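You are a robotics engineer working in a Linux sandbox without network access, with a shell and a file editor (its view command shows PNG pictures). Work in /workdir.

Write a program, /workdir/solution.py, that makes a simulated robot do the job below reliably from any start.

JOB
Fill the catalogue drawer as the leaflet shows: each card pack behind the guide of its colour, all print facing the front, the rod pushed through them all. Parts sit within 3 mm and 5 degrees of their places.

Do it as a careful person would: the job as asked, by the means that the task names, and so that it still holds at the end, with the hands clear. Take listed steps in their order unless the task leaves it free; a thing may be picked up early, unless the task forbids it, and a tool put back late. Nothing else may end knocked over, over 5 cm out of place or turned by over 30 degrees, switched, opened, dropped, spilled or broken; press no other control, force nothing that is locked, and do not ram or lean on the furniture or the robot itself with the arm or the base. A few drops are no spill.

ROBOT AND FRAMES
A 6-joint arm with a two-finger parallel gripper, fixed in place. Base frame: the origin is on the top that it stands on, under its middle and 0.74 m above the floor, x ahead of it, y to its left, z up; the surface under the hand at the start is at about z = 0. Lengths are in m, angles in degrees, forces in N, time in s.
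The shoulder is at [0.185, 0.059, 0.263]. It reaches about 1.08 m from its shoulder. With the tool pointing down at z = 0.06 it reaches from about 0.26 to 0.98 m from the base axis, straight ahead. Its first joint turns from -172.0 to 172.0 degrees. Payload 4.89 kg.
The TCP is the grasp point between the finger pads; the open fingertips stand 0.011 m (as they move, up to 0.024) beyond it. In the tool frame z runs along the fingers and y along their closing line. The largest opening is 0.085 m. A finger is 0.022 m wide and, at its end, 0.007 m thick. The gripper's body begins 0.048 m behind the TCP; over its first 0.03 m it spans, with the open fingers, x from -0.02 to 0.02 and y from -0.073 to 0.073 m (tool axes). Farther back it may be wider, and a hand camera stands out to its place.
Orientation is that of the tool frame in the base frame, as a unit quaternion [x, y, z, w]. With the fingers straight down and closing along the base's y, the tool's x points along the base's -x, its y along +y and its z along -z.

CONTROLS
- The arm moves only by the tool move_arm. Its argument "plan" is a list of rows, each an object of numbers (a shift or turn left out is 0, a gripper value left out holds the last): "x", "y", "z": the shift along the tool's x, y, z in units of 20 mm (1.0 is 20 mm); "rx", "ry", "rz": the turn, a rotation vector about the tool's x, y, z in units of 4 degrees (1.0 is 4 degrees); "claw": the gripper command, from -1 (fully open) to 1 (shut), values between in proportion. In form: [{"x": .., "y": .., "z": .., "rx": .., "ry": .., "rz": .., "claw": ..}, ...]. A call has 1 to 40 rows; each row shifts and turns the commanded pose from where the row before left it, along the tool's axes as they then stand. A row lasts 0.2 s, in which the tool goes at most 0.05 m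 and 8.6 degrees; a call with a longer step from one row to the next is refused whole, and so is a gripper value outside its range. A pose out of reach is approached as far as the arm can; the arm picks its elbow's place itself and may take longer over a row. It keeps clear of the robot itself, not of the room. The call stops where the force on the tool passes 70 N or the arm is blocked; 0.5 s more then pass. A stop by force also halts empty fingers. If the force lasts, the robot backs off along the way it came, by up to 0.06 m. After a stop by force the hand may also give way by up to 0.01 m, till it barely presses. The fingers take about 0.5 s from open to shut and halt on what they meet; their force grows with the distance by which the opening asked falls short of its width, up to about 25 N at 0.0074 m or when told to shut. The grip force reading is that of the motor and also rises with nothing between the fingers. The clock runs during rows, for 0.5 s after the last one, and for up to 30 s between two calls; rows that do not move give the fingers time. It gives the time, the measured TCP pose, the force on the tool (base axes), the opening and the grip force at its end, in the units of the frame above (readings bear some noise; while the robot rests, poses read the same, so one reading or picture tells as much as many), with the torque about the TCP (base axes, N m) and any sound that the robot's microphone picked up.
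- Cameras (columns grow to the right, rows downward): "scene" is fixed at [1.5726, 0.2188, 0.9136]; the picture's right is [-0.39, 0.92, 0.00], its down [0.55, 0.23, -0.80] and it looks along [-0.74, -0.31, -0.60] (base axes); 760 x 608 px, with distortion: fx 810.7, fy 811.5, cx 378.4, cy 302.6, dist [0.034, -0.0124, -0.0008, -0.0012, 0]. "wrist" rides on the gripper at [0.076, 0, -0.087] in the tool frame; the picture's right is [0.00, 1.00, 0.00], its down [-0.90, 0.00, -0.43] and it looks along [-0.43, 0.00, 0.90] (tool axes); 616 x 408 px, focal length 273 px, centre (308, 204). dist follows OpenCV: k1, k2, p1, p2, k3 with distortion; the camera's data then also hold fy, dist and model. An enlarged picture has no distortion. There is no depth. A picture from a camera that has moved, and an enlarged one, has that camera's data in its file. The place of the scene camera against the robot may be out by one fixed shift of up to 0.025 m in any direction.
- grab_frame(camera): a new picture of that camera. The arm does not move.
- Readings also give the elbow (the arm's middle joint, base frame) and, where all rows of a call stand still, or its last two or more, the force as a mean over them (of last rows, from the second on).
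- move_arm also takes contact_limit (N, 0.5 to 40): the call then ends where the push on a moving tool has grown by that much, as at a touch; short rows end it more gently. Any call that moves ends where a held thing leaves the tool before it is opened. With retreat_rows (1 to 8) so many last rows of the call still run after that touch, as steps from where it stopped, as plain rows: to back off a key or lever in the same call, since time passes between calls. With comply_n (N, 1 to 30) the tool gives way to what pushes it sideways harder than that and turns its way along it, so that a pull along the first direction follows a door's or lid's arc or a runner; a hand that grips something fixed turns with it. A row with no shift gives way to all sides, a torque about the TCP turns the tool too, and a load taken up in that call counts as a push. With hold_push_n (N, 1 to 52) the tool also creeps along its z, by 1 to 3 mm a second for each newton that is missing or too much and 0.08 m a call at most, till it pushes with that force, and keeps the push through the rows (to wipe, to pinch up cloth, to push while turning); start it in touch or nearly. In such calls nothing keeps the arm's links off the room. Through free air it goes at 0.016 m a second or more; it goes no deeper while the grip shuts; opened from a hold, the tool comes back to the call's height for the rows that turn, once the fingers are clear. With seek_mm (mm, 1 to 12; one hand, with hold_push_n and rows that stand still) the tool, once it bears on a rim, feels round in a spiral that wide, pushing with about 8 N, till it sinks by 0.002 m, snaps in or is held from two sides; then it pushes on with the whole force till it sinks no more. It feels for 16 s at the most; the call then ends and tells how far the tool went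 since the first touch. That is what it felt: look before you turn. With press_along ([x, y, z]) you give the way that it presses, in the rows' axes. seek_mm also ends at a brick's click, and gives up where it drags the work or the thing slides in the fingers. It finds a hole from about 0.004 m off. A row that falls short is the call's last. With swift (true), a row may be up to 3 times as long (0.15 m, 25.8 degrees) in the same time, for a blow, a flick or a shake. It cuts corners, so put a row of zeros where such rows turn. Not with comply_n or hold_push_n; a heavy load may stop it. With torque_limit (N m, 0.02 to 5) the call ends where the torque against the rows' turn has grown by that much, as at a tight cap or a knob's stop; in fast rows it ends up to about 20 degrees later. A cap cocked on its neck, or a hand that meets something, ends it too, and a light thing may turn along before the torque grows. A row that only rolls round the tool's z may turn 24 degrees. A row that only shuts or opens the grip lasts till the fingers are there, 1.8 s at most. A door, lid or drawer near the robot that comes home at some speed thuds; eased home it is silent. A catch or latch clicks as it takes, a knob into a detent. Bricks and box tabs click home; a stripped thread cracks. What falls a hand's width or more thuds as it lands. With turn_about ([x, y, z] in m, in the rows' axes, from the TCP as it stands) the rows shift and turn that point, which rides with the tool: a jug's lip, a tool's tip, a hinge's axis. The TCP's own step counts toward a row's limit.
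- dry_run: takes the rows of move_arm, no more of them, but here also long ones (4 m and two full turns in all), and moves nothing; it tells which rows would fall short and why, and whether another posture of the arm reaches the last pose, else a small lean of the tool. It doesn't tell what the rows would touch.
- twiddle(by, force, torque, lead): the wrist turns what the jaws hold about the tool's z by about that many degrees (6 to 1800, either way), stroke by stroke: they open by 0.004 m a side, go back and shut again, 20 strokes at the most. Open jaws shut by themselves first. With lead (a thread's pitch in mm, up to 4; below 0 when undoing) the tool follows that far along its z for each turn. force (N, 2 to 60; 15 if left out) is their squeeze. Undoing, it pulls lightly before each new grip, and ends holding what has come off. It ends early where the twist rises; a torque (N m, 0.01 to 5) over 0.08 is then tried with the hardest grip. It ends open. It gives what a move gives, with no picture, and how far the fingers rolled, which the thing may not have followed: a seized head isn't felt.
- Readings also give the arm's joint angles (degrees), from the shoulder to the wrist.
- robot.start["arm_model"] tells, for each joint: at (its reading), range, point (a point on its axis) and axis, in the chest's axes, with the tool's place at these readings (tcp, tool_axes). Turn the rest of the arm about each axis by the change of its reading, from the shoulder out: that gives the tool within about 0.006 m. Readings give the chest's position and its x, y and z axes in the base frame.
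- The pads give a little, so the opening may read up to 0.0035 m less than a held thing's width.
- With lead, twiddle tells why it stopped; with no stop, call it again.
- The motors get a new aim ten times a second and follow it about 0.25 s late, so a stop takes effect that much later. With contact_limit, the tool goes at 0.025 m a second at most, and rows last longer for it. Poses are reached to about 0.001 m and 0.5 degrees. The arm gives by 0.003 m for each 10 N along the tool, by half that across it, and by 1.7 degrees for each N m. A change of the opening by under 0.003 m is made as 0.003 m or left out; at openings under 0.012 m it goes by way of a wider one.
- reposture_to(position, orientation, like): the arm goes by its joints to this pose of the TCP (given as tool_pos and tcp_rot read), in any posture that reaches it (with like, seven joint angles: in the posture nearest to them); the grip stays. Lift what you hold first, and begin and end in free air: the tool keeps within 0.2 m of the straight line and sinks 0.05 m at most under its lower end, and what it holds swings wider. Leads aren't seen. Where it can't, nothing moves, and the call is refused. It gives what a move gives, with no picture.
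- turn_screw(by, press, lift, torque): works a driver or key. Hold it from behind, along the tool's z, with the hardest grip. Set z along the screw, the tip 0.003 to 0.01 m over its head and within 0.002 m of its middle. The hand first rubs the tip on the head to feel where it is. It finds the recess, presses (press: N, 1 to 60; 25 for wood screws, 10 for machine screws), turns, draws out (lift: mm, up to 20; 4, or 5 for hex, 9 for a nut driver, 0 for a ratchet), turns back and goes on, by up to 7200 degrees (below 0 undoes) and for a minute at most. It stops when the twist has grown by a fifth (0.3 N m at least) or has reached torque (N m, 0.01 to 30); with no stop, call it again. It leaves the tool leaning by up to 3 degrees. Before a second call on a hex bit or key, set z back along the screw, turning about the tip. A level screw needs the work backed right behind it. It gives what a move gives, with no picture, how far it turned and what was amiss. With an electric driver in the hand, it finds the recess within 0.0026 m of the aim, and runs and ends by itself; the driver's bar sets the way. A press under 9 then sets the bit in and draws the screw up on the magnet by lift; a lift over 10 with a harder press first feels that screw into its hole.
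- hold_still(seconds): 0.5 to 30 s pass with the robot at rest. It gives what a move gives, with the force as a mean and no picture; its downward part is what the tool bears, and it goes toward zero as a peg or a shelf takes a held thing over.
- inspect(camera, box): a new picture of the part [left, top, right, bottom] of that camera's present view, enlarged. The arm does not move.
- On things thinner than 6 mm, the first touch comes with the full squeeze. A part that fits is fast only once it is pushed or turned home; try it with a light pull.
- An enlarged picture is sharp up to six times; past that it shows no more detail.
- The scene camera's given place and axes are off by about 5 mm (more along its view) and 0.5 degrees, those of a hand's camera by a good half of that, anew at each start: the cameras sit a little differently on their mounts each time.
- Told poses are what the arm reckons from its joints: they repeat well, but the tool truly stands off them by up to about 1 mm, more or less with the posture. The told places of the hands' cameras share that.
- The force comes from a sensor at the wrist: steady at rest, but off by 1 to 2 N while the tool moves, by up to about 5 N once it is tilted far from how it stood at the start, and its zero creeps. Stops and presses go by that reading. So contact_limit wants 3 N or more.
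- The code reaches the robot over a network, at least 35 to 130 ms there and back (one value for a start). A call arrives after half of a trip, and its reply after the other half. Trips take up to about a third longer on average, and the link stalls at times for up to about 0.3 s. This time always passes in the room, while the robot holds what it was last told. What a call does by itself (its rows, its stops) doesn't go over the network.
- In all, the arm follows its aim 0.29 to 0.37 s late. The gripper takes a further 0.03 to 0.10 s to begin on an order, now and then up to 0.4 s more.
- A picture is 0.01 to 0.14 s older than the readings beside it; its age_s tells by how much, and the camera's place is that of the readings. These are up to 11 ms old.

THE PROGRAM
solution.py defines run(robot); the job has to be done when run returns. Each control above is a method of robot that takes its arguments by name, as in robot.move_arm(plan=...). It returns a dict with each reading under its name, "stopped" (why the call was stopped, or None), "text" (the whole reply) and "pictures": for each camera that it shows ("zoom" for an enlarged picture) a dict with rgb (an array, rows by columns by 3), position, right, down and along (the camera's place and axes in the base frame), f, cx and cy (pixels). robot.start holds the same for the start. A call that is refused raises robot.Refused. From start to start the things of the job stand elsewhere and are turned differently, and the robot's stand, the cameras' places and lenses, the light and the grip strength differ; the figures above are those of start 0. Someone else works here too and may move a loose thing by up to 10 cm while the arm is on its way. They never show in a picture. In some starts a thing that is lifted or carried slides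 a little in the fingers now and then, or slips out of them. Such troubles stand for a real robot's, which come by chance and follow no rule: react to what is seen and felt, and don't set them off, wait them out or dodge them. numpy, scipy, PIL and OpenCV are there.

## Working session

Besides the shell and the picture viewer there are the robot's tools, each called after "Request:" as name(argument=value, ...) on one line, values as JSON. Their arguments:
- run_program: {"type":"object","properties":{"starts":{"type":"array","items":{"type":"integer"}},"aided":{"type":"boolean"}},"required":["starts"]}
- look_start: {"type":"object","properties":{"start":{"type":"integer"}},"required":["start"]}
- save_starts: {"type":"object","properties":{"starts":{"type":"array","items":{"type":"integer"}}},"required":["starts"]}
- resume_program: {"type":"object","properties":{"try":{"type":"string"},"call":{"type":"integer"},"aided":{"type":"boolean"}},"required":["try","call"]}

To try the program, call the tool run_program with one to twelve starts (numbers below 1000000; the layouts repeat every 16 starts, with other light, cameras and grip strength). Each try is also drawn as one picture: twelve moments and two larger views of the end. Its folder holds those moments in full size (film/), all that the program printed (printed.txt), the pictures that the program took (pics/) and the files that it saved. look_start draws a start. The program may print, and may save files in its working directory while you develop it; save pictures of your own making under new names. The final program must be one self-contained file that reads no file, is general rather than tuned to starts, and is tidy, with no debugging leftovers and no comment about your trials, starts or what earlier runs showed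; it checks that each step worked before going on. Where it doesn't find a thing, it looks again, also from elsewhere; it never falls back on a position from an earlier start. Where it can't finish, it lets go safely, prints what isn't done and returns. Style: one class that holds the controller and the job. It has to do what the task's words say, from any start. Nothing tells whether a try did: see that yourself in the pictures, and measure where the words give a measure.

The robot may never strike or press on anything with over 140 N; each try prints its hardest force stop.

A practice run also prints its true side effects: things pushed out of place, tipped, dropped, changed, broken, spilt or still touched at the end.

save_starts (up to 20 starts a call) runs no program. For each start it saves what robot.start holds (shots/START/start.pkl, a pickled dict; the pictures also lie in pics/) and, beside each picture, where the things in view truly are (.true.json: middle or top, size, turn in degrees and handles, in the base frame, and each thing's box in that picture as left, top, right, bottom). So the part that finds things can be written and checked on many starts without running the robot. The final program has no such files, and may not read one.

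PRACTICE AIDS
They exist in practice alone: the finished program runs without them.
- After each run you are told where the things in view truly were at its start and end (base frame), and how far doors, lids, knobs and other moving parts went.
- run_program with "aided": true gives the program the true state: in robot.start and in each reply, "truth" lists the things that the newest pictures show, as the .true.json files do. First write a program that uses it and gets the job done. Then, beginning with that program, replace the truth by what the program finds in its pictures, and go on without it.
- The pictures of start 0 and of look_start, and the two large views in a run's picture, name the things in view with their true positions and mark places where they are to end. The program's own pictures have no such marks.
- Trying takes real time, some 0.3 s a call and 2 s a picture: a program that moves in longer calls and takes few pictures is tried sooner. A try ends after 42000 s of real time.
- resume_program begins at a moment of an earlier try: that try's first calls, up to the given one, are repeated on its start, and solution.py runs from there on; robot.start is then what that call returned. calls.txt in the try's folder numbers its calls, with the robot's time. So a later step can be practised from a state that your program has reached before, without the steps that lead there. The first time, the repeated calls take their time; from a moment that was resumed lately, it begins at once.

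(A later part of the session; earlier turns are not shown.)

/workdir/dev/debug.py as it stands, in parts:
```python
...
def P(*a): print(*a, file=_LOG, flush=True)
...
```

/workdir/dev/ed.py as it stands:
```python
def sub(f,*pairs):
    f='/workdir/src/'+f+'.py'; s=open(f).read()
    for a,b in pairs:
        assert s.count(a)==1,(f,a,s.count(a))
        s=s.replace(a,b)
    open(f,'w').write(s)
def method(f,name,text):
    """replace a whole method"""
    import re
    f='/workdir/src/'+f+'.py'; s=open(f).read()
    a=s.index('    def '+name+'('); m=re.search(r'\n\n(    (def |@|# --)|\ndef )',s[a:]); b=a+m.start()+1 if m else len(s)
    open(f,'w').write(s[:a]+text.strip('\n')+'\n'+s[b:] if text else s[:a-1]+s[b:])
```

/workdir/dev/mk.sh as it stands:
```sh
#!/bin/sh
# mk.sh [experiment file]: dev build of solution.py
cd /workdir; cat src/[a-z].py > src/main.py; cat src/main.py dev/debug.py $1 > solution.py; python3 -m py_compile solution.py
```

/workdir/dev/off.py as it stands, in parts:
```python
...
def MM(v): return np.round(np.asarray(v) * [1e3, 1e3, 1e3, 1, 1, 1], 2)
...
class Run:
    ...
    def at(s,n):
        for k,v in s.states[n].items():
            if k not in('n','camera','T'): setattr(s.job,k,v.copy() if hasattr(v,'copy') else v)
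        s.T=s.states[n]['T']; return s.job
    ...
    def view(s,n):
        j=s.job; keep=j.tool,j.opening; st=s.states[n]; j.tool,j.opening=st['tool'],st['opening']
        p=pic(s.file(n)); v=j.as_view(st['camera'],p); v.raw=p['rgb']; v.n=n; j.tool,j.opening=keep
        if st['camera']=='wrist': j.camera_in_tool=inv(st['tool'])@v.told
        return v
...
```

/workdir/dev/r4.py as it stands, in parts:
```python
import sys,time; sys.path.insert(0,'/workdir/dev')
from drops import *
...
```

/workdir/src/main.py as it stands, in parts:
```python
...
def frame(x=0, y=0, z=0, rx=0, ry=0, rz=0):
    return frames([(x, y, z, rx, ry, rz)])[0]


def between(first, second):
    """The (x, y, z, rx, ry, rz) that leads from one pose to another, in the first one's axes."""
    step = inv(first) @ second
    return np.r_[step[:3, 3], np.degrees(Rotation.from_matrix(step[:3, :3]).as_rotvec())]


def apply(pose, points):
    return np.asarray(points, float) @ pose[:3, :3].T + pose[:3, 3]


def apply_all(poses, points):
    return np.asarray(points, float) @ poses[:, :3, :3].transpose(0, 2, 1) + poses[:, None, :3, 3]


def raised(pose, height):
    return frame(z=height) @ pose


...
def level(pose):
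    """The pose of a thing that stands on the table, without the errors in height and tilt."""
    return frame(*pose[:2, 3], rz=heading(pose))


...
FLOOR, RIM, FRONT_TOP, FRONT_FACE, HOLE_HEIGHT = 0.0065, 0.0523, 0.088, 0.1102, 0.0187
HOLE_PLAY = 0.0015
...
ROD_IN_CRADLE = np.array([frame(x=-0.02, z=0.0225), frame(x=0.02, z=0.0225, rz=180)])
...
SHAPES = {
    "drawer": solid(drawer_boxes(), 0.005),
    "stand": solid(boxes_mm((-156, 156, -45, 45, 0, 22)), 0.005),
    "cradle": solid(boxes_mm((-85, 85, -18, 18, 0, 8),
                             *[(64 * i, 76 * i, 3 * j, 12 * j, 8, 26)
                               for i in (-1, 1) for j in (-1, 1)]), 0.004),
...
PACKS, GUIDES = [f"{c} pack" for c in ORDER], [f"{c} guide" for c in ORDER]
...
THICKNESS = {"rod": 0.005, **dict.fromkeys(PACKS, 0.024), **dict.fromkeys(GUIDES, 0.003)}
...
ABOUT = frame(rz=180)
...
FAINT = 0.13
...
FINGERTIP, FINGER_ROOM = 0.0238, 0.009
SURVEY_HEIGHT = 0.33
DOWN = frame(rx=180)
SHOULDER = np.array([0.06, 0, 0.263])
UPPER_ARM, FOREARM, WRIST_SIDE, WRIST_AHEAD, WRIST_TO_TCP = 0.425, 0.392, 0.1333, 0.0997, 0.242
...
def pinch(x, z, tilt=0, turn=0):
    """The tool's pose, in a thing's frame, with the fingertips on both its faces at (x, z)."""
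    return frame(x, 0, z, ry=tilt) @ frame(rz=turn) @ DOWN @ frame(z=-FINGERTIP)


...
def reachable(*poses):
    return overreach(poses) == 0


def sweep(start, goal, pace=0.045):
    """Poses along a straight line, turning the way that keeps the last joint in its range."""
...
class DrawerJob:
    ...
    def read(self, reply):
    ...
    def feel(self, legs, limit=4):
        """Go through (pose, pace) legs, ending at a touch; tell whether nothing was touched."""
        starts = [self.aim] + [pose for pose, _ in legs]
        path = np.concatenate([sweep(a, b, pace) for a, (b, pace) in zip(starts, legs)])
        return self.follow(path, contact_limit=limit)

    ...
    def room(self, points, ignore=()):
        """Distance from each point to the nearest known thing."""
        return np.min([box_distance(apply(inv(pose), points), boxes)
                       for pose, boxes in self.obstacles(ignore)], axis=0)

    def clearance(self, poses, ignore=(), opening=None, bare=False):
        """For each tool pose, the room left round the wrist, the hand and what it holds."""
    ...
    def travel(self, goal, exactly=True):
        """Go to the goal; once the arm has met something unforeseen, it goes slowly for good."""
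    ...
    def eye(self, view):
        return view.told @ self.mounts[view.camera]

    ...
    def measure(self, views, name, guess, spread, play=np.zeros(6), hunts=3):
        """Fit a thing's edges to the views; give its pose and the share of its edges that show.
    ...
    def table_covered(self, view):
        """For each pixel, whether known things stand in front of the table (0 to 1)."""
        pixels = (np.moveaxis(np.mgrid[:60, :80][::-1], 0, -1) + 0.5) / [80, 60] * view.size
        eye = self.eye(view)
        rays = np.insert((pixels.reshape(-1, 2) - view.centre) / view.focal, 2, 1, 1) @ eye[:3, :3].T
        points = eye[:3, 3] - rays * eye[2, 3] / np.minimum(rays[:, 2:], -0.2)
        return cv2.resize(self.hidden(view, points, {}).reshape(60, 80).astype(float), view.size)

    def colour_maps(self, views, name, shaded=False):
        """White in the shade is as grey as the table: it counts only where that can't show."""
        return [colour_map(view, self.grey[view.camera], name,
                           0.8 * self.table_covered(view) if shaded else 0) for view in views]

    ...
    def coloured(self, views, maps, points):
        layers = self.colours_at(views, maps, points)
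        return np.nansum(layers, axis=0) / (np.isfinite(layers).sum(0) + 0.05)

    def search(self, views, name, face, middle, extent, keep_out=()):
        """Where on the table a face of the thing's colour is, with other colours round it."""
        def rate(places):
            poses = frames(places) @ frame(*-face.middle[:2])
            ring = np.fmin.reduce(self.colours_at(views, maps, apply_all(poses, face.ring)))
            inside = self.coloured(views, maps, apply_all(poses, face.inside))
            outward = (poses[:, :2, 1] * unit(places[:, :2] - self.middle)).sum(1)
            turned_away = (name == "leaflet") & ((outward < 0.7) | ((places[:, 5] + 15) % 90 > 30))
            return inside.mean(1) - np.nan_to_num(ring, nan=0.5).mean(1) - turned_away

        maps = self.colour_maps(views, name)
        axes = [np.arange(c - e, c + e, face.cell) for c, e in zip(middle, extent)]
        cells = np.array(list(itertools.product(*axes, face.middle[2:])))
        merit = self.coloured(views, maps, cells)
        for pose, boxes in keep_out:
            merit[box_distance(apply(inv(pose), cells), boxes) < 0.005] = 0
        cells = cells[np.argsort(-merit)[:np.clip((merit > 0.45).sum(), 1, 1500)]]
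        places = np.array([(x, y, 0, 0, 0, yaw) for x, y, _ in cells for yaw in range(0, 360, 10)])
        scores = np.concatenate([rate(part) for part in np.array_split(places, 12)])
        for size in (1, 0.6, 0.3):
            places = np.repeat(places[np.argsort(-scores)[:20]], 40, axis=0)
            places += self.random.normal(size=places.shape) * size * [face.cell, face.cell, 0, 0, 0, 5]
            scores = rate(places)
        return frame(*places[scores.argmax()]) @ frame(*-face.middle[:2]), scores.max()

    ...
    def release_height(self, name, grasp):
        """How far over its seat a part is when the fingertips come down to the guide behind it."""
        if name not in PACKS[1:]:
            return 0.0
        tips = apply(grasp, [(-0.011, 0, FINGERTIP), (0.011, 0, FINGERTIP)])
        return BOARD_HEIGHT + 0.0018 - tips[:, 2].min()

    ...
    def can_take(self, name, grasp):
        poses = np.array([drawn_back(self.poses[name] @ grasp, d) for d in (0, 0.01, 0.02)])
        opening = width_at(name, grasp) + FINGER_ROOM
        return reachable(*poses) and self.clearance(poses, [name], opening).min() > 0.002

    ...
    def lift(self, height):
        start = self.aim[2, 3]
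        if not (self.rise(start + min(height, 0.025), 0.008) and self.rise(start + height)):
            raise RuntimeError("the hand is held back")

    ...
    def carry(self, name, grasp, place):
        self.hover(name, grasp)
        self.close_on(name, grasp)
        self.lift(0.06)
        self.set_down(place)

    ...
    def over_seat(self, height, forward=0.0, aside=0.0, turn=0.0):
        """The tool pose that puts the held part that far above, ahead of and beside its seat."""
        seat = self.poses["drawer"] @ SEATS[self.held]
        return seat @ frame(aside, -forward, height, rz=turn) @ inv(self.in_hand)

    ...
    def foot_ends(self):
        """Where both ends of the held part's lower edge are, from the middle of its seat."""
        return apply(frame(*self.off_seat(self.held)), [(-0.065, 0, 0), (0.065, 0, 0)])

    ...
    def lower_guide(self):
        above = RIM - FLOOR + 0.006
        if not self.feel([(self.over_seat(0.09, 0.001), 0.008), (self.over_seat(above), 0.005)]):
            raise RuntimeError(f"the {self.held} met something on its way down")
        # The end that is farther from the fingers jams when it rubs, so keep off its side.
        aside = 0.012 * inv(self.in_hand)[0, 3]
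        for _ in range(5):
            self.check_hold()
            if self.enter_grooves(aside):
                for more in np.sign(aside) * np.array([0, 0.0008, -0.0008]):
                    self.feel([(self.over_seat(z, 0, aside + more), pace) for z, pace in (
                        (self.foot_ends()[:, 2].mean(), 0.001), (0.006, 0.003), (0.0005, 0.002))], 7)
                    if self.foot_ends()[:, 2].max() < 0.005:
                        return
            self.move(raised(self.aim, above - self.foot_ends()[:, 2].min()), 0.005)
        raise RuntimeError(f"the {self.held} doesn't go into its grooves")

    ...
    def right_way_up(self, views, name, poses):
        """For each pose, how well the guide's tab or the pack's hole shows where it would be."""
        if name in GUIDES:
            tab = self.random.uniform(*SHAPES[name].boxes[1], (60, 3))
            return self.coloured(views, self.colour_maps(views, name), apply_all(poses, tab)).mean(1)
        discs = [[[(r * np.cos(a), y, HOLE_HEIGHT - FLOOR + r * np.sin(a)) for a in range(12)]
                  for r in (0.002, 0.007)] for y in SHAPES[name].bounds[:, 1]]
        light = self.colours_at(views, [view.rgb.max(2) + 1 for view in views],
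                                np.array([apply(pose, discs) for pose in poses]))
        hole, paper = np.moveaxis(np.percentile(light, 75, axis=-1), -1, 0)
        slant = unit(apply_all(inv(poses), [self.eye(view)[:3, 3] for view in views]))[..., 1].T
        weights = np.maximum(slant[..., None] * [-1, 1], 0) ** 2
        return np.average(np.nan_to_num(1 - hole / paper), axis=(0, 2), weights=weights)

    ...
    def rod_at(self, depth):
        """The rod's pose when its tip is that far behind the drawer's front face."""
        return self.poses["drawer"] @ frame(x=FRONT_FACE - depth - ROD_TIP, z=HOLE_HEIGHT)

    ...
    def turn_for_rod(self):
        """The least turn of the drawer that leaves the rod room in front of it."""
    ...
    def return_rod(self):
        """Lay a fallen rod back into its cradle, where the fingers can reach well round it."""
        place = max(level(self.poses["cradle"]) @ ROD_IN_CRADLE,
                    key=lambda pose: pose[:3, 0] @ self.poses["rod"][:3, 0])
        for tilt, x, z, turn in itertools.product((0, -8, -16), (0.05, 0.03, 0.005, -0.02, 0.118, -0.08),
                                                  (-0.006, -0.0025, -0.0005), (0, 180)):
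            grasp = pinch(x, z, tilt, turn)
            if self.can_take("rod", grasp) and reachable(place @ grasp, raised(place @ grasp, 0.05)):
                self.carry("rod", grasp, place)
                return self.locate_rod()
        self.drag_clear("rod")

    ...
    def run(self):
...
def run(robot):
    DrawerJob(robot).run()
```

```bash
cd /workdir && cp -r src src_v52 && cat > dev/gs.py <<'EOF'
import sys,re,glob,numpy as np
np.set_printoptions(suppress=True,linewidth=200,precision=1)
V=lambda l:np.array([float(x) for x in re.findall(r'\[([^\]]*)\]',l)[-1].split()])
ok=[];bad=[]
for d in sorted(glob.glob('/workdir/runs/'+sys.argv[1])):
    C={};name=None
    for l in open(d+'/log.txt'):
        if l.startswith('HOLD'): h=V(l); name=' '.join(l.split()[1:3])
        if l.startswith('> enter_gr'): before=h
        if l.startswith('< enter_gr'):
            C[name]=C.get(name,0)+1
            (ok if 'True' in l and h[2]<43.5 else bad).append((d[-11:],name,before,h))
    print(d[-11:],list(C.values()))
print('ok',len(ok),np.mean([o[3] for o in ok],0),np.std([o[3] for o in ok],0))
for c in 'orange white blue yellow pink green'.split():
    A=np.array([o[3] for o in ok if c in o[1]]); print(c,len(A),np.sort(A[:,0]))
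for b in bad: print(*b)
EOF
python3 dev/gs.py '0[34][901]*'; awk '/file_part \[.blue pack/,/file_part \[.blue guide/' runs/041_start85/log.txt | grep -E "^(>|<|!|HOLD|    feel|SITS)|stopped" | cut -c1-190
```

```text
030_start77 []
031_start74 []
039_start39 []
039_start47 []
039_start49 []
039_start61 []
039_start80 []
039_start82 []
039_start83 []
039_start84 []
039_start85 []
039_start88 []
039_start90 []
039_start91 []
040_start47 [1, 1, 1, 1, 1, 1]
040_start49 [1, 1, 2, 1, 1, 1]
041_start61 [1, 1, 1, 1, 1, 1]
041_start80 [1, 1, 1, 1, 1, 1]
041_start82 [1, 1, 1, 1, 1, 1]
041_start83 [1, 1, 1, 1, 1, 1]
041_start84 [5, 1, 1, 3, 1, 1]
041_start85 [1, 1, 1, 1, 1, 1]
041_start88 [1, 1, 1, 1, 1, 1]
041_start91 [1, 1, 1, 1, 1, 1]
049_start47 []
ok 57 [ 0.2 -0.3 40.6  0.  -0.1  0.1] [0.6 0.6 0.7 0.5 0.2 0.1]
orange 10 [-0.3  0.   0.5  0.5  0.6  0.7  0.8  0.8  0.9  1.1]
white 10 [-1.1 -0.4 -0.3 -0.2 -0.1  0.2  0.3  0.6  0.9  0.9]
blue 7 [-1.1 -0.9 -0.2  0.   0.   0.1  0.4]
yellow 10 [0.1 0.2 0.4 0.6 0.7 0.7 0.7 0.8 0.8 0.9]
pink 10 [-1.  -0.3 -0.3 -0.1  0.1  0.2  0.3  0.5  0.5  0.8]
green 10 [-1.1 -0.9 -0.8 -0.4 -0.2  0.1  0.1  0.5  0.5  0.6]
040_start47 blue guide [-0.2 -0.2 52.  -0.1 -0.3  0.1] [-2.2 -0.7 43.6 -0.3 -0.2 -0.1]
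040_start49 blue guide [ 2.  -1.8 53.3 -1.4 -1.9  0.3] [-4.1  1.6 43.5  2.1  2.9 -0.4]
041_start82 blue guide [-0.1 -0.5 51.1 -0.1 -0.1 -0.1] [-1.9 -0.4 43.6  0.1  0.1 -0. ]
041_start84 orange guide [-0.6  0.2 51.2  0.2  0.3 -0.4] [ 1.5 -0.3 44.5  0.1  0.4  0.1]
041_start84 orange guide [ 1.3 -0.6 52.   0.1  0.5  0.2] [ 1.4  0.  44.7 -0.1  0.2  0. ]
041_start84 orange guide [ 1.5 -0.6 47.7 -0.1 -0.   0.1] [ 1.8  0.3 44.3  0.1 -0.1 -0.3]
041_start84 orange guide [ 0.2 -0.2 52.   0.1 -0.1 -0.1] [ 2.1 -3.4 44.9 -1.1 -1.5  1.1]
041_start84 blue guide [-0.2 -0.6 51.6 -0.1  0.   0. ] [-2.  -1.  44.   0.1  0.3 -0.5]
041_start84 yellow guide [ 0.8 -0.5 52.2  0.1 -0.1  0.2] [ 1.6 -0.1 43.7  0.2  0.1 -0. ]
041_start84 yellow guide [ 0.2 -0.7 51.8  0.2  0.1  0.2] [ 1.1 -1.2 45.5 -0.6 -0.8  0.2]
> file_part ['blue pack'] (after call 122)
> locate_pack ['blue pack'] (after call 122)
> take_part ['blue pack'] (after call 126)
> pick ['blue pack'] (after call 126)
HOLD blue pack tool in part [ 45.59   0.28 -85.43   0.65  -4.55  -0.03] vs seat [ -0.89  -0.62 120.61  -0.47   0.4   -0.14]
> lower_pack [] (after call 137)
  #138 t=257 move 27 {'contact_limit': 4} p=[ 507.8 -378.4  138.3] w=23.9 F=[-0.5, 0.0, 0.6] M=[-0.02, -0.06, 0.02] stopped in row 19: the force on the tool changed by as much as was asked; 
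    feel False vs seat [ 1.41 -0.77 46.26 -0.2  -0.16 -0.07]
! lower_pack: RuntimeError('the blue pack met something on its way down')
! file_part: RuntimeError('the blue pack met something on its way down')
> file_part ['blue pack'] (after call 139)
HOLD blue pack tool in part [ 45.18   0.18 -85.85   0.69  -4.54   0.04] vs seat [  0.95  -0.45 120.06  -0.25  -0.15  -0.18]
> lower_pack [] (after call 143)
    feel True vs seat [ 0.81  0.04 18.01  0.23  0.03 -0.04]
    feel True vs seat [-0.53  0.53 18.21  0.23  0.03 -0.04]
> release [] (after call 145)
SITS blue pack True [ 0.91  1.24  0.07 -0.39 -0.05 -0.05]
> file_part ['blue guide'] (after call 150)
```

```bash
cd /workdir && for f in a b c d e; do awk -v f=$f 'length>100 {print f":"FNR": "$0}' src/$f.py; done; python3 -m pyflakes src/main.py 2>&1 | head; python3 - <<'EOF'
import re
s=open('/workdir/src/main.py').read()
for n in set(re.findall(r'def (\w+)',s))|set(re.findall(r'\b([A-Z][A-Z_]{2,})\b',s)):
    if len(re.findall(r'\b'+n+r'\b',s))<2: print('unused',n)
EOF
```

```text
a:116:     """A round shape, from sections (x0, radius0, x1, radius1, pieces) and rims (x, radius) in mm."""
a:296:             for side, (rank, depth), tilt in itertools.product((-90, 90), enumerate(depths), (0, -20, 20)):
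a:405:     slopes = np.c_[own, np.radians(np.cross(starts, own)), -plane, np.radians(np.cross(plane, local))]
a:407:                            clarity=((peak >= after) & (peak > before)) * np.clip(peak / 6 - 0.5, 0, 1),
a:520:                 off = norm((line - self.tool)[:, :3, 3], axis=1) + norm(line - self.tool, axis=(1, 2)) / 20
a:595:         return np.concatenate([sweep(a, b, self.pace * (0.78 if self.held else 1)) for a, b in best])
a:731:         rays = np.insert((pixels.reshape(-1, 2) - view.centre) / view.focal, 2, 1, 1) @ eye[:3, :3].T
a:774:             places += self.random.normal(size=places.shape) * size * [face.cell, face.cell, 0, 0, 0, 5]
b:90:         for x, y, turn in ((-0.27, -0.1, 200), (0.22, -0.1, 260), (0.22, 0.14, 100), (-0.2, 0.1, 110)):
b:99:         table = np.c_[self.middle + self.random.uniform(-1, 1, (3000, 2)) * [0.4, 0.2], np.zeros(3000)]
b:168:         return pose if np.nan_to_num(front, nan=FAINT) > np.nan_to_num(back, nan=FAINT) else pose @ ABOUT
b:173:         fits = [(nearby, 1.04 * match)] + [self.measure(views, name, guess, spread) for guess in guesses]
c:14:         poses = np.array([raised(seat, self.release_height(name, grasp) + z) for z in (0, 0.01, 0.11)])
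c:144:         swings = np.sin(np.outer(beats, [1.1, 0.5, 0.75])) * np.minimum((38 - beats) / 8, 1)[:, None]
c:162:                         (self.foot_ends()[:, 2].mean(), 0.001), (0.006, 0.003), (0.0005, 0.002))], 7)
d:8:             return self.coloured(views, self.colour_maps(views, name), apply_all(poses, tab)).mean(1)
d:30:         pose = poses[np.argmax(matches + self.right_way_up(views, name, poses) + 0.1 * poses[:, 2, 2])]
d:115:                 if self.room(apply(place, SHAPES[name].starts[:, :3]), ["table", name]).min() < 0.02:
e:32:         holds = itertools.product(np.arange(-0.03, 0.045, 0.008), [-0.006], range(0, -31, -5), (180, 0))
e:61:         touch = frame(FRONT_FACE - 0.008, side * 0.088, FRONT_TOP - 0.018 + FINGERTIP, rz=-90) @ DOWN
e:86:         for tilt, x, z, turn in itertools.product((0, -8, -16), (0.05, 0.03, 0.005, -0.02, 0.118, -0.08),
e:89:             if self.can_take("rod", grasp) and reachable(place @ grasp, raised(place @ grasp, 0.05)):
e:100:         self.lift(heights[self.clearance(np.array([raised(self.aim, z) for z in heights])).argmax()])
e:107:         self.travel(min(options, key=lambda pose: (not reachable(pose), len(sweep(self.aim, pose)))))
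e:144:             before, inside = (self.rod_at(depth) @ frame(0, y, z) @ grasp for depth in (-0.005, 0.012))
e:154:         sag = min(2 * HOLE_PLAY / max(depth - 0.008, 0.008), 0.0092 / (0.25 - depth)) * (depth < 0.175)
e:184:             if reachable(raised(path[0], 0.04), *path) and self.clearance(path, ["rod"]).min() > 0.002:
e:210:             self.feel([(self.rod_at(depth) @ frame(z=-0.001) @ grasp, pace) for depth, pace in legs], 5)
python3.13: No module named pyflakes
unused BORDER_REPLICATE
unused INTER_LINEAR
unused __init__
```

```bash
cd /workdir && cat > /tmp/e.py <<'EOF'
import sys; sys.path.insert(0,'/workdir/dev')
from ed import *
sub('a',
('"""A round shape, from sections (x0, radius0, x1, radius1, pieces) and rims (x, radius) in mm."""',
 '"""A round shape, from sections (x0, r0, x1, r1, pieces) and rims (x, r) in mm."""'),
('''            for side, (rank, depth), tilt in itertools.product((-90, 90), enumerate(depths), (0, -20, 20)):
                grasp = frame(z=height / 2, rx=side) @ pinch(x, face - depth, tilt, turn)
                options.append((4 * abs(x) + 0.1 * rank + abs(tilt) / 50,
''','''            for side, depth, tilt in itertools.product((-90, 90), depths, (0, -20, 20)):
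                grasp = frame(z=height / 2, rx=side) @ pinch(x, face - depth, tilt, turn)
                options.append((4 * abs(x) + 0.1 * depths.index(depth) + abs(tilt) / 50,
'''),
('''    slopes = np.c_[own, np.radians(np.cross(starts, own)), -plane, np.radians(np.cross(plane, local))]
    return SimpleNamespace(steps=steps[2:-2], places=steps[2:-2] + fine, scale=scale.mean(),
                           clarity=((peak >= after) & (peak > before)) * np.clip(peak / 6 - 0.5, 0, 1),
                           slopes=slopes * scale[:, None], pieces=np.arange(len(starts)))
''','''    slopes = np.c_[own, np.radians(np.cross(starts, own)),
                   -plane, np.radians(np.cross(plane, local))] * scale[:, None]
    clarity = ((peak >= after) & (peak > before)) * np.clip(peak / 6 - 0.5, 0, 1)
    return SimpleNamespace(steps=steps[2:-2], places=steps[2:-2] + fine, scale=scale.mean(),
                           clarity=clarity, slopes=slopes, pieces=np.arange(len(starts)))
'''),
('''                off = norm((line - self.tool)[:, :3, 3], axis=1) + norm(line - self.tool, axis=(1, 2)) / 20
''','''                apart = line - self.tool
                off = norm(apart[:, :3, 3], axis=1) + norm(apart, axis=(1, 2)) / 20
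'''),
('''        return np.concatenate([sweep(a, b, self.pace * (0.78 if self.held else 1)) for a, b in best])
''','''        pace = self.pace * (0.78 if self.held else 1)
        return np.concatenate([sweep(a, b, pace) for a, b in best])
'''),
('''        eye = self.eye(view)
        rays = np.insert((pixels.reshape(-1, 2) - view.centre) / view.focal, 2, 1, 1) @ eye[:3, :3].T
''','''        eye, slants = self.eye(view), (pixels.reshape(-1, 2) - view.centre) / view.focal
        rays = slants @ eye[:3, :2].T + eye[:3, 2]
'''),
('''        for size in (1, 0.6, 0.3):
''','''        for size in np.outer([1, 0.6, 0.3], [face.cell, face.cell, 0, 0, 0, 5]):
'''),
("* size * [face.cell, face.cell, 0, 0, 0, 5]\n            scores","* size\n            scores"),
('''SURVEY_HEIGHT = 0.33
''','''SURVEY_HEIGHT = 0.33
SURVEY_STOPS = ((-0.27, -0.1, 200), (0.22, -0.1, 260), (0.22, 0.14, 100), (-0.2, 0.1, 110))
'''))
sub('b',
("in ((-0.27, -0.1, 200), (0.22, -0.1, 260), (0.22, 0.14, 100), (-0.2, 0.1, 110)):","in SURVEY_STOPS:"),
("table = np.c_[self.middle + self.random.uniform(-1, 1, (3000, 2)) * [0.4, 0.2], np.zeros(3000)]",
 "table = np.r_[self.middle, 0] + self.random.uniform(-1, 1, (3000, 3)) * [0.4, 0.2, 0]"),
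('''        return pose if np.nan_to_num(front, nan=FAINT) > np.nan_to_num(back, nan=FAINT) else pose @ ABOUT
''','''        front, back = np.nan_to_num([front, back], nan=FAINT)
        return pose if front > back else pose @ ABOUT
'''),
('''        fits = [(nearby, 1.04 * match)] + [self.measure(views, name, guess, spread) for guess in guesses]
''','''        fits = [(nearby, 1.04 * match)]
        fits += [self.measure(views, name, guess, spread) for guess in guesses]
'''))
sub('c',
('''        poses = np.array([raised(seat, self.release_height(name, grasp) + z) for z in (0, 0.01, 0.11)])
        opening = THICKNESS[name] + 0.004
''','''        lowest, opening = self.release_height(name, grasp), THICKNESS[name] + 0.004
        poses = np.array([raised(seat, lowest + z) for z in (0, 0.01, 0.11)])
'''),
('''        swings = np.sin(np.outer(beats, [1.1, 0.5, 0.75])) * np.minimum((38 - beats) / 8, 1)[:, None]
''','''        fading = np.minimum((38 - beats) / 8, 1)
        swings = np.sin(np.outer(beats, [1.1, 0.5, 0.75])) * fading[:, None]
'''),
('''                    self.feel([(self.over_seat(z, 0, aside + more), pace) for z, pace in (
                        (self.foot_ends()[:, 2].mean(), 0.001), (0.006, 0.003), (0.0005, 0.002))], 7)
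''','''                    legs = (self.foot_ends()[:, 2].mean(), 0.001), (0.006, 0.003), (0.0005, 0.002)
                    self.feel([(self.over_seat(z, 0, aside + more), pace) for z, pace in legs], 7)
'''))
sub('d',
('''            tab = self.random.uniform(*SHAPES[name].boxes[1], (60, 3))
            return self.coloured(views, self.colour_maps(views, name), apply_all(poses, tab)).mean(1)
''','''            tabs = apply_all(poses, self.random.uniform(*SHAPES[name].boxes[1], (60, 3)))
            return self.coloured(views, self.colour_maps(views, name), tabs).mean(1)
'''),
('''        pose = poses[np.argmax(matches + self.right_way_up(views, name, poses) + 0.1 * poses[:, 2, 2])]
''','''        scores = matches + self.right_way_up(views, name, poses) + 0.1 * poses[:, 2, 2]
        pose = poses[scores.argmax()]
'''),
('''                if self.room(apply(place, SHAPES[name].starts[:, :3]), ["table", name]).min() < 0.02:
''','''                edges = apply(place, SHAPES[name].starts[:, :3])
                if self.room(edges, ["table", name]).min() < 0.02:
'''))
sub('e',
('''        holds = itertools.product(np.arange(-0.03, 0.045, 0.008), [-0.006], range(0, -31, -5), (180, 0))
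''','''        places = np.arange(-0.03, 0.045, 0.008)
        holds = itertools.product(places, [-0.006], range(0, -31, -5), (180, 0))
'''),
('''        touch = frame(FRONT_FACE - 0.008, side * 0.088, FRONT_TOP - 0.018 + FINGERTIP, rz=-90) @ DOWN
''','''        touch = frame(y=side * 0.088) @ pinch(FRONT_FACE - 0.008, FRONT_TOP - 0.018, turn=-90)
'''),
('''        for tilt, x, z, turn in itertools.product((0, -8, -16), (0.05, 0.03, 0.005, -0.02, 0.118, -0.08),
                                                  (-0.006, -0.0025, -0.0005), (0, 180)):
            grasp = pinch(x, z, tilt, turn)
            if self.can_take("rod", grasp) and reachable(place @ grasp, raised(place @ grasp, 0.05)):
                self.carry("rod", grasp, place)
''','''        places, depths = (0.05, 0.03, 0.005, -0.02, 0.118, -0.08), (0.006, 0.0025, 0.0005)
        for tilt, x, depth, turn in itertools.product((0, -8, -16), places, depths, (0, 180)):
            grasp = pinch(x, -depth, tilt, turn)
            if self.can_take("rod", grasp) and reachable(rest @ grasp, raised(rest @ grasp, 0.05)):
                self.carry("rod", grasp, rest)
'''),
('''        place = max(level(self.poses["cradle"]) @ ROD_IN_CRADLE,
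                    key=''','''        rest = max(level(self.poses["cradle"]) @ ROD_IN_CRADLE,
                   key='''),
('''        self.lift(heights[self.clearance(np.array([raised(self.aim, z) for z in heights])).argmax()])
''','''        gaps = self.clearance(np.array([raised(self.aim, z) for z in heights]))
        self.lift(heights[gaps.argmax()])
'''),
('''        self.travel(min(options, key=lambda pose: (not reachable(pose), len(sweep(self.aim, pose)))))
''','''        self.travel(max(options, key=lambda pose: (reachable(pose), -len(sweep(self.aim, pose)))))
'''),
('''            before, inside = (self.rod_at(depth) @ frame(0, y, z) @ grasp for depth in (-0.005, 0.012))
            if self.feel([(before, 0.003), (inside, 0.0015)], 6):
''','''            if self.feel([(self.rod_at(depth) @ frame(0, y, z) @ grasp, pace)
                          for depth, pace in ((-0.005, 0.003), (0.012, 0.0015))], 6):
'''),
('''        sag = min(2 * HOLE_PLAY / max(depth - 0.008, 0.008), 0.0092 / (0.25 - depth)) * (depth < 0.175)
        hole = frame(FRONT_FACE, 0, HOLE_HEIGHT - HOLE_PLAY, ry=np.degrees(sag))
''','''        sag = np.degrees(min(2 * HOLE_PLAY / max(depth - 0.008, 0.008), 0.0092 / (0.25 - depth)))
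        hole = frame(FRONT_FACE, 0, HOLE_HEIGHT - HOLE_PLAY, ry=sag if depth < 0.175 else 0)
'''),
('''            if reachable(raised(path[0], 0.04), *path) and self.clearance(path, ["rod"]).min() > 0.002:
                self.travel(raised(path[0], 0.04))
''','''            above = raised(path[0], 0.04)
            if reachable(above, *path) and self.clearance(path, ["rod"]).min() > 0.002:
                self.travel(above)
'''),
('''        try:
            self.feel([(self.rod_at(depth) @ frame(z=-0.001) @ grasp, pace) for depth, pace in legs], 5)
''','''        try:
            self.feel([(raised(self.rod_at(depth), -0.001) @ grasp, pace)
                       for depth, pace in legs], 5)
'''))
EOF
python3 /tmp/e.py; cat > dev/x12.py <<'EOF'
def experiment(job):
    """pretend that things were moved, by corrupting what the program believes; or give up with a part held"""
    def shove(names, x, y, rz):
        c = job.poses[names[0]][:2, 3]; M = frame(*c + [x, y], rz=rz) @ frame(*-c); P('SHOVE', names[0])
        for n in names:
            if n in job.poses: job.poses[n] = M @ job.poses[n]
        if names[0] == 'drawer': job.drawer_home = M @ job.drawer_home
    done = set()
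    def once(key):
        if key in done: return False
        done.add(key); return True
    seat, take, start = job.seat_part, job.take_part, job.take_rod
    def seat_part(name):
        if name == 'white pack' and once('d'): shove(['drawer', *job.seated], 0.04, 0.06, 8)
        seat(name)
    def take_part(name):
        if name == 'blue guide' and once('s'): shove(['stand', *(set(GUIDES) - set(job.seated))], 0.0, -0.05, 5)
        if name == 'pink pack' and once('p'): shove([name], -0.06, 0.05, 20)
        if name == 'green pack' and once('q'): shove([name], 0.015, 0.012, 5)
        if name == 'pink guide' and once('e'): shove(['drawer', *job.seated], 0.033, 0.0, 0)
        take(name)
    def take_rod():
        if once('c'): shove(['cradle'], 0.08, 0.05, 20)
        start()
    job.seat_part, job.take_part, job.take_rod = seat_part, take_part, take_rod
    job.run()
EOF
dev/mk.sh dev/x12.py; awk 'length>100' src/main.py
```

```text
(no output)
```

Request:
run_program(starts=[140], aided=true)

```text
start 140: the program ran to its end; ended at 880 s after 483 calls; force stops 0; side effects: none; picture: runs/053_start140/film.png
truly, at the start (base frame, m): catalogue drawer middle [0.464, -0.369, 0.044], turned -178.0 degrees; green card pack middle [0.669, -0.331, 0.038], turned 179.0 degrees; green guide board middle [0.054, -0.414, 0.053], turned -168.0 degrees; pink card pack middle [0.873, -0.219, 0.038], turned -163.0 degrees; pink guide board middle [0.204, -0.352, 0.053], turned -168.0 degrees; yellow card pack middle [0.715, -0.415, 0.038], turned 137.0 degrees; yellow guide board middle [0.217, -0.411, 0.053], turned -168.0 degrees; blue card pack middle [0.886, -0.443, 0.038], turned -154.0 degrees; blue guide board middle [0.048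, -0.385, 0.053], turned -168.0 degrees; white card pack middle [0.617, -0.167, 0.038], turned 16.0 degrees; white guide board middle [0.06, -0.443, 0.053], turned -168.0 degrees; orange card pack middle [0.819, -0.299, 0.038], turned -16.0 degrees; orange guide board middle [0.21, -0.382, 0.053], turned -168.0 degrees; brass drawer rod middle [0.272, -0.094, 0.022], turned 147.0 degrees; rod cradle middle [0.255, -0.082, 0.013], turned 147.0 degrees
truly, at the end (base frame, m): catalogue drawer middle [0.464, -0.369, 0.044], turned -178.0 degrees; green card pack middle [0.391, -0.373, 0.044], turned -88.0 degrees; green guide board middle [0.375, -0.372, 0.054], turned -88.0 degrees; pink card pack middle [0.425, -0.371, 0.044], turned -88.0 degrees; pink guide board middle [0.409, -0.371, 0.054], turned -88.0 degrees; yellow card pack middle [0.458, -0.37, 0.044], turned -88.0 degrees; yellow guide board middle [0.442, -0.369, 0.054], turned -88.0 degrees; blue card pack middle [0.491, -0.369, 0.044], turned -88.0 degrees; blue guide board middle [0.474, -0.37, 0.054], turned -88.0 degrees; white card pack middle [0.524, -0.367, 0.044], turned -88.0 degrees; white guide board middle [0.508, -0.368, 0.054], turned -88.0 degrees; orange card pack middle [0.557, -0.366, 0.044], turned -88.0 degrees; orange guide board middle [0.54, -0.367, 0.054], turned -88.0 degrees; brass drawer rod middle [0.272, -0.094, 0.022], turned 147.0 degrees; leaflet middle [0.523, -0.603, 0.133], turned -180.0 degrees; slotted stand middle [0.132, -0.398, 0.011], turned -168.0 degrees
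Trying again: the drawer isn't where it was.
Trying again: the blue guide isn't between the fingers.
Trying again: the yellow pack met something on its way down.
Trying again: the pink pack isn't where it was.
Trying again: the drawer isn't where it was.
Trying again: the drawer isn't where it was.
Trying again: the cradle isn't where it was.
Trying again: there is no room for the rod in front of the drawer.
Trying again: there is no room for the rod in front of the drawer.
Trying again: there is no room for the rod in front of the drawer.
Stopping: there is no room for the rod in front of the drawer.
Not in place: rod.
```

```bash
cd /workdir && L=runs/053_start140/log.txt; awk '/SHOVE stand/,/file_part \[.yellow guide/' $L | grep -E "^(>|!|HOLD|    feel|SITS|measure|search)|stopped" | grep -vE "^measure.*match 0\.[0-4]" | cut -c1-170 | head -30; echo ...; awk '/file_part \[.yellow pack/,/file_part \[.yellow guide/' $L | grep -E "^(!|HOLD|    feel|SITS)|stopped" | cut -c1-170; echo ...;  awk '/SHOVE cradle/,0' $L | grep -E "^(>|!|measure|search)" | grep -vE "^measure.*match 0\.[0-4]" | head -32 | cut -c1-170
```

```text
> take_part ['blue guide'] (after call 164)
> pick ['blue guide'] (after call 164)
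measure blue guide pics [167] match 0.75 moved [-0.53  1.   -0.17 -2.17  0.02 -4.46] ERR [ -0.1 -60.1   0.7] yaw -0.0 tilt 0 cpu 0.0
measure blue guide pics [167] match 0.75 moved [-6.02  1.93 -0.7  -1.82 -0.15 -4.68] ERR [  5.5 -59.1   0.2] yaw -0.2 tilt 0 cpu 0.0
! pick: RuntimeError("the blue guide isn't between the fingers")
! take_part: RuntimeError("the blue guide isn't between the fingers")
! file_part: RuntimeError("the blue guide isn't between the fingers")
> file_part ['blue guide'] (after call 171)
> locate_guides [] (after call 171)
measure stand pics [173, 175] match 0.71 moved [-14.3  -48.04   0.32   0.19   0.09  -5.  ] ERR [0.3 0.1 0.3] yaw -0.3 tilt 0 cpu 0.1
measure stand pics [173, 175] match 0.71 moved [-14.25 -47.99   0.27   0.42   0.13  -5.01] ERR [0.2 0.1 0.3] yaw -0.3 tilt 0 cpu 0.1
measure0 blue guide pics [173, 175] match 0.90 moved [ 0.28  0.17  0.56  0.04  0.2  -0.09] ERR [-0.6 -0.   0.6] yaw -0.4 tilt 0 cpu 0.0
measure blue guide pics [173, 175] match 0.90 moved [ 0.29  0.13  0.4  -0.01  0.19 -0.09] ERR [-0.6 -0.   0.4] yaw -0.4 tilt 0 cpu 0.0
measure blue guide pics [173, 175] match 0.65 moved [-0.43  0.2   0.48  0.21 -0.03  0.07] ERR [-0.6  0.2  0.5] yaw 179.8 tilt 0 cpu 0.1
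measure0 yellow guide pics [173, 175] match 0.89 moved [-0.07 -0.19  1.45  0.11  0.04  0.  ] ERR [-0.4  0.2  1.4] yaw -0.3 tilt 0 cpu 0.0
measure yellow guide pics [173, 175] match 0.88 moved [-0.06 -0.47  1.42 -0.08  0.07 -0.01] ERR [-0.4  0.3  1.4] yaw -0.3 tilt 0 cpu 0.1
measure yellow guide pics [173, 175] match 0.55 moved [ 0.05  0.53  1.39  0.15 -0.15  0.05] ERR [-0.5  0.2  1.4] yaw 179.7 tilt 0 cpu 0.1
measure0 pink guide pics [173, 175] match 0.93 moved [ 0.1  -0.41  1.22 -0.17  0.3   0.09] ERR [ 0.1 -0.2  1.2] yaw -0.2 tilt 0 cpu 0.0
measure pink guide pics [173, 175] match 0.92 moved [ 0.2  -0.47  0.72 -0.28  0.2   0.09] ERR [ 0.1 -0.2  0.7] yaw -0.2 tilt 0 cpu 0.1
measure pink guide pics [173, 175] match 0.92 moved [-0.21  0.47  0.63  0.29 -0.2   0.09] ERR [ 0.1 -0.2  0.6] yaw 179.8 tilt 0 cpu 0.1
measure0 green guide pics [173, 175] match 0.88 moved [-0.58 -0.25  0.83 -0.02  0.15 -0.17] ERR [0.3 0.2 0.8] yaw -0.5 tilt 0 cpu 0.0
measure green guide pics [173, 175] match 0.89 moved [-0.57 -0.3   1.02 -0.01  0.15 -0.15] ERR [0.3 0.2 1. ] yaw -0.5 tilt 0 cpu 0.1
measure green guide pics [173, 175] match 0.66 moved [0.22 0.66 1.08 0.1  0.19 0.18] ERR [0.2 0.5 1.1] yaw 179.9 tilt 0 cpu 0.1
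> locate_fallen ['blue guide'] (after call 175)
search_fallen blue guide n 5 ERR [-1.   0.3  8.9] yaw -177.6 tilt 0 cpu 0.5
search_fallen blue guide n 5 ERR [2.1 0.3 4.2] yaw -179.7 tilt 0 cpu 0.5
> fit_fallen ['blue guide'] (after call 190)
measure blue guide pics [185, 187, 189, 190] match 0.56 moved [ 5.41 -1.55 -4.8   0.25 -9.78  0.95] ERR [  4.3   3.1 -10.3] yaw 179.6 tilt 0 cpu 0.2
measure blue guide pics [185, 187, 189, 190] match 0.54 moved [-5.2   1.5  -4.03 -0.16  9.17  0.92] ERR [  4.9   3.1 -11. ] yaw -0.4 tilt 0 cpu 0.1
measure blue guide pics [185, 187, 189, 190] match 0.86 moved [ 0.98 -0.8  11.28 -0.53 -6.27  0.66] ERR [ -0.    0.8 -19.1] yaw 179.6 tilt 0 cpu 0.1
...
HOLD yellow pack tool in part [ -1.08   0.09 -87.09   0.39   0.14   0.16] vs seat [  1.75  -0.6  119.68  -0.41  -0.03  -0.07]
  #231 t=430 move 27 {'contact_limit': 4} p=[ 458.  -369.6  139.2] w=23.9 F=[-0.7, -0.4, -1.7] M=[0.05, -0.11, 0.01] stopped in row 20: the force on the tool changed by a
    feel False vs seat [ 1.75  0.05 45.59 -0.17 -0.28 -0.08]
! lower_pack: RuntimeError('the yellow pack met something on its way down')
! file_part: RuntimeError('the yellow pack met something on its way down')
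HOLD yellow pack tool in part [ -1.1    0.2  -87.17   0.59   0.01   0.12] vs seat [  1.3    0.02 120.33  -0.22  -0.41  -0.11]
    feel True vs seat [ 0.85  0.97 15.72  0.11 -0.09 -0.11]
    feel True vs seat [ 0.23  0.29 16.12  0.11 -0.09 -0.11]
SITS yellow pack True [ 0.44  0.14  0.09 -0.57  0.01 -0.21]
...
> take_rod [] (after call 431)
> locate_rod [] (after call 431)
! locate_rod: RuntimeError("the cradle isn't where it was")
! take_rod: RuntimeError("the cradle isn't where it was")
! start_rod: RuntimeError("the cradle isn't where it was")
! thread_rod: RuntimeError("the cradle isn't where it was")
> thread_rod [] (after call 436)
> start_rod [] (after call 436)
> take_rod [] (after call 436)
> locate_rod [] (after call 436)
> survey [] (after call 436)
search cradle score 0.99 at [255.21 -83.31   0.  ] ERR [ 0.2 -1.3  0. ] yaw 2.7 tilt 0 cpu 0.2
measure cradle pics [449, 451] match 0.79 moved [ 0.94 -0.98  0.1  -0.   -0.01 -2.62] ERR [-0.1  0.   0.1] yaw 0.0 tilt 0 cpu 0.2
measure0 rod pics [449, 451] match 0.83 moved [-0.05  0.4   0.03  0.    0.04 -0.02] ERR [-0.5  0.8  0.5] yaw 0.0 tilt 15 cpu 0.0
measure rod pics [449, 451] match 0.83 moved [-0.2   0.59  0.41 -0.   -0.09  0.05] ERR [-0.5  0.5  0.9] yaw 0.1 tilt 15 cpu 0.1
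> clear_way [] (after call 451)
> locate_drawer [] (after call 451)
measure0 drawer pics [453, 455] match 0.87 moved [-0.17 -0.09 -0.   -0.    0.04 -0.06] ERR [-0.1 -0.2 -0. ] yaw -0.3 tilt 0 cpu 0.0
measure drawer pics [453, 455] match 0.87 moved [-0.31 -0.07  0.21  0.01  0.08 -0.06] ERR [ 0.  -0.2  0.2] yaw -0.3 tilt 0 cpu 0.2
measure drawer pics [453, 455] match 0.87 moved [16.68 -0.07  0.21  0.01  0.08 -0.06] ERR [ 0.  -0.2  0.2] yaw -0.3 tilt 0 cpu 0.3
measure drawer pics [453, 455] match 0.87 moved [33.67 -0.08  0.23  0.01  0.09 -0.07] ERR [ 0.  -0.2  0.2] yaw -0.3 tilt 0 cpu 0.3
measure drawer pics [453, 455] match 0.88 moved [-17.3   -0.08   0.2    0.01   0.07  -0.06] ERR [ 0.  -0.2  0.2] yaw -0.3 tilt 0 cpu 0.2
! clear_way: RuntimeError('there is no room for the rod in front of the drawer')
! take_rod: RuntimeError('there is no room for the rod in front of the drawer')
! start_rod: RuntimeError('there is no room for the rod in front of the drawer')
! thread_rod: RuntimeError('there is no room for the rod in front of the drawer')
> thread_rod [] (after call 456)
> start_rod [] (after call 456)
> take_rod [] (after call 456)
> locate_rod [] (after call 456)
measure0 cradle pics [458, 460] match 0.80 moved [-0.24  0.01 -0.04  0.01  0.    0.04] ERR [ 0.1 -0.1 -0. ] yaw 0.1 tilt 0 cpu 0.0
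measure cradle pics [458, 460] match 0.79 moved [-0.24  0.01 -0.05  0.01 -0.    0.04] ERR [ 0.1 -0.1 -0. ] yaw 0.1 tilt 0 cpu 0.2
```

```bash
cd /workdir && L=runs/053_start140/log.txt; awk '/file_part \[.pink guide/,/file_part \[.green pack/' $L | grep -E "^(>|!|SHOVE|measure0? drawer|search)" | grep -vE "^measure.*match 0\.[0-3]" | cut -c1-170 | head -40; cat > /tmp/q.py <<'EOF'
import sys; sys.path.insert(0,'/workdir/dev')
from off import *
r=Run('053*'); j=r.at(455); print(MM(between(j.drawer_home,j.poses['drawer'])))
j.drawer_home=j.poses['drawer']; print(j.turn_for_rod())
EOF
python3 /tmp/q.py; cat dev/t3.py; python3 dev/t3.py
```

```text
> file_part ['pink guide'] (after call 320)
> locate_guide ['pink guide'] (after call 320)
SHOVE drawer
> take_part ['pink guide'] (after call 325)
> pick ['pink guide'] (after call 325)
measure drawer pics [334, 336] match 0.40 moved [ 0.31 -1.01 -0.04 -0.02  0.    0.1 ] ERR [32.5  0.8 -0. ] yaw -0.3 tilt 0 cpu 0.2
measure drawer pics [334, 336] match 0.40 moved [ 0.32 -1.03 -0.16 -0.07 -0.01  0.08] ERR [32.5  0.7 -0.2] yaw -0.3 tilt 0 cpu 0.3
! file_part: RuntimeError("the drawer isn't where it was")
> file_part ['pink guide'] (after call 337)
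> locate_drawer [] (after call 337)
> survey [] (after call 337)
search drawer score 0.82 at [ 415.87 -364.18    0.  ] ERR [-48.1   4.8   0. ] yaw -0.5 tilt 0 cpu 0.2
measure drawer pics [349, 351] match 0.42 moved [-28.21   6.36   0.75   0.05   0.02   0.09] ERR [-19.8  -0.7   0.7] yaw -0.4 tilt 0 cpu 0.2
measure drawer pics [349, 351] match 0.42 moved [-11.16   6.33   0.75   0.04   0.03   0.07] ERR [-19.8  -0.7   0.8] yaw -0.4 tilt 0 cpu 0.2
measure drawer pics [349, 351] match 0.50 moved [-14.01   6.19   0.68   0.     0.04   0.18] ERR [-0.  -0.1  0.7] yaw -0.3 tilt 0 cpu 0.2
measure drawer pics [349, 351] match 0.48 moved [-14.09   6.25   1.1    0.01   0.05   0.14] ERR [ 0.1 -0.1  1.1] yaw -0.3 tilt 0 cpu 0.2
! locate_drawer: RuntimeError("the drawer isn't where it was")
! file_part: RuntimeError("the drawer isn't where it was")
> file_part ['pink guide'] (after call 352)
> locate_drawer [] (after call 352)
> survey [] (after call 352)
search drawer score 0.79 at [ 430.57 -367.43    0.  ] ERR [-33.4   1.6   0. ] yaw -175.0 tilt 0 cpu 0.2
measure drawer pics [364, 366] match 0.46 moved [-25.01   4.07   0.35  -0.05  -0.02  -5.34] ERR [-16.   -0.4   0.3] yaw -0.3 tilt 0 cpu 0.2
measure drawer pics [364, 366] match 0.75 moved [-23.65   5.58  -0.05  -0.02   0.06  -5.27] ERR [-0.4 -0.  -0.1] yaw -0.3 tilt 0 cpu 0.2
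measure drawer pics [364, 366] match 0.75 moved [-6.67  5.57 -0.04 -0.03  0.07 -5.26] ERR [-0.4 -0.  -0. ] yaw -0.3 tilt 0 cpu 0.2
measure0 drawer pics [368, 370] match 0.82 moved [-0.24  0.03  0.09 -0.02  0.02 -0.03] ERR [-0.1 -0.   0.1] yaw -0.3 tilt 0 cpu 0.0
measure drawer pics [368, 370] match 0.82 moved [-0.23  0.04  0.08 -0.02  0.01 -0.02] ERR [-0.1 -0.   0.1] yaw -0.3 tilt 0 cpu 0.3
> lower_guide [] (after call 370)
measure0 drawer pics [372, 374] match 0.86 moved [ 0.04  0.23  0.06 -0.01  0.03  0.02] ERR [-0.2 -0.3  0.1] yaw -0.3 tilt 0 cpu 0.0
measure drawer pics [372, 374] match 0.86 moved [ 0.05  0.24  0.06 -0.01  0.02  0.03] ERR [-0.2 -0.3  0.1] yaw -0.3 tilt 0 cpu 0.2
> enter_grooves [np.float64(-4.0150413376450495e-06)] (after call 374)
> release [] (after call 379)
> file_part ['green pack'] (after call 384)
[80.55 -7.23  0.04 -0.   -0.01 -0.18]
18
import sys,time; sys.path.insert(0,'/workdir/dev')
from off import *
r=Run('014_start25'); j=r.at(20); j.pace=.045
for s in range(16):
    T=true_poses(s); j.leaflet=T.pop('leaflet'); j.table=frame(*j.leaflet[:2,3]+[0,.01],rz=180); j.poses=T; t=time.time(); j.held=None; j.seated=PARTS
    seat=lambda: T.update({n:T['drawer']@SEATS[n] for n in PARTS})
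    seat(); j.drawer_home=T['drawer']; gaps=[]; seq=[]
    def go(goal):
        j.aim=j.tool=goal
        if j.held: T[j.held]=goal@j.in_hand
        return True
    def travel(goal):
        path=j.route(goal); pp=np.concatenate([sweep(a,b,.003) for a,b in zip([j.aim,*path],path)]); gaps.append(round(j.clearance(pp).min()*1e3)); go(goal)
    D=lambda g:(round(apply(g,(0,0,FINGERTIP))[0]*1e3),round(np.degrees(np.arcsin(g[0,2]))),int(np.sign(g[0,0])))
    def close_on(n,g): j.held=n; j.in_hand=inv(g); j.opening=width_at(n,g); go(T[n]@g); seq.append(D(g))
    def release(): j.held=None; seq.append(round(j.threaded*1e3)); go(j.within_reach(raised(j.aim,.16)))
    j.travel=travel; j.check_hold=lambda:0; j.close_on=close_on; j.release=release; j.feel=lambda legs,l=4:go(legs[-1][0]); j.grip=lambda o:setattr(j,'opening',o)
    try:
        turn=j.turn_for_rod(); T['drawer']=T['drawer']@PIVOT@frame(rz=turn)@inv(PIVOT); seat(); g=j.rod_grasp()
        close_on('rod',g)
        hs=np.arange(0.012,0.05,0.002); h=hs[j.clearance(np.array([raised(j.aim,z) for z in hs])).argmax()]; j.aim=raised(j.aim,h)
        j.show_rod(); w=j.way_to_hole(); travel(w[0]); gaps.append(("way",round(j.clearance(w).min()*1e3)))
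        j.threaded=j.stroke_end(g,ROD_READY); go(j.rod_at(j.threaded)@g); release()
        while j.threaded<ROD_HOME-.001 and len(seq)<10:
            T['rod']=j.resting_rod(); j.advance_rod()
        print(s,turn,seq,gaps,round(time.time()-t,1))
    except RuntimeError as e: print(s,e,seq,gaps)Traceback (most recent call last):
  File "/workdir/dev/t3.py", line 25, in <module>
    T['rod']=j.resting_rod(); j.advance_rod()
             ~~~~~~~~~~~~~^^
TypeError: DrawerJob.resting_rod() missing 1 required positional argument: 'depth'
```

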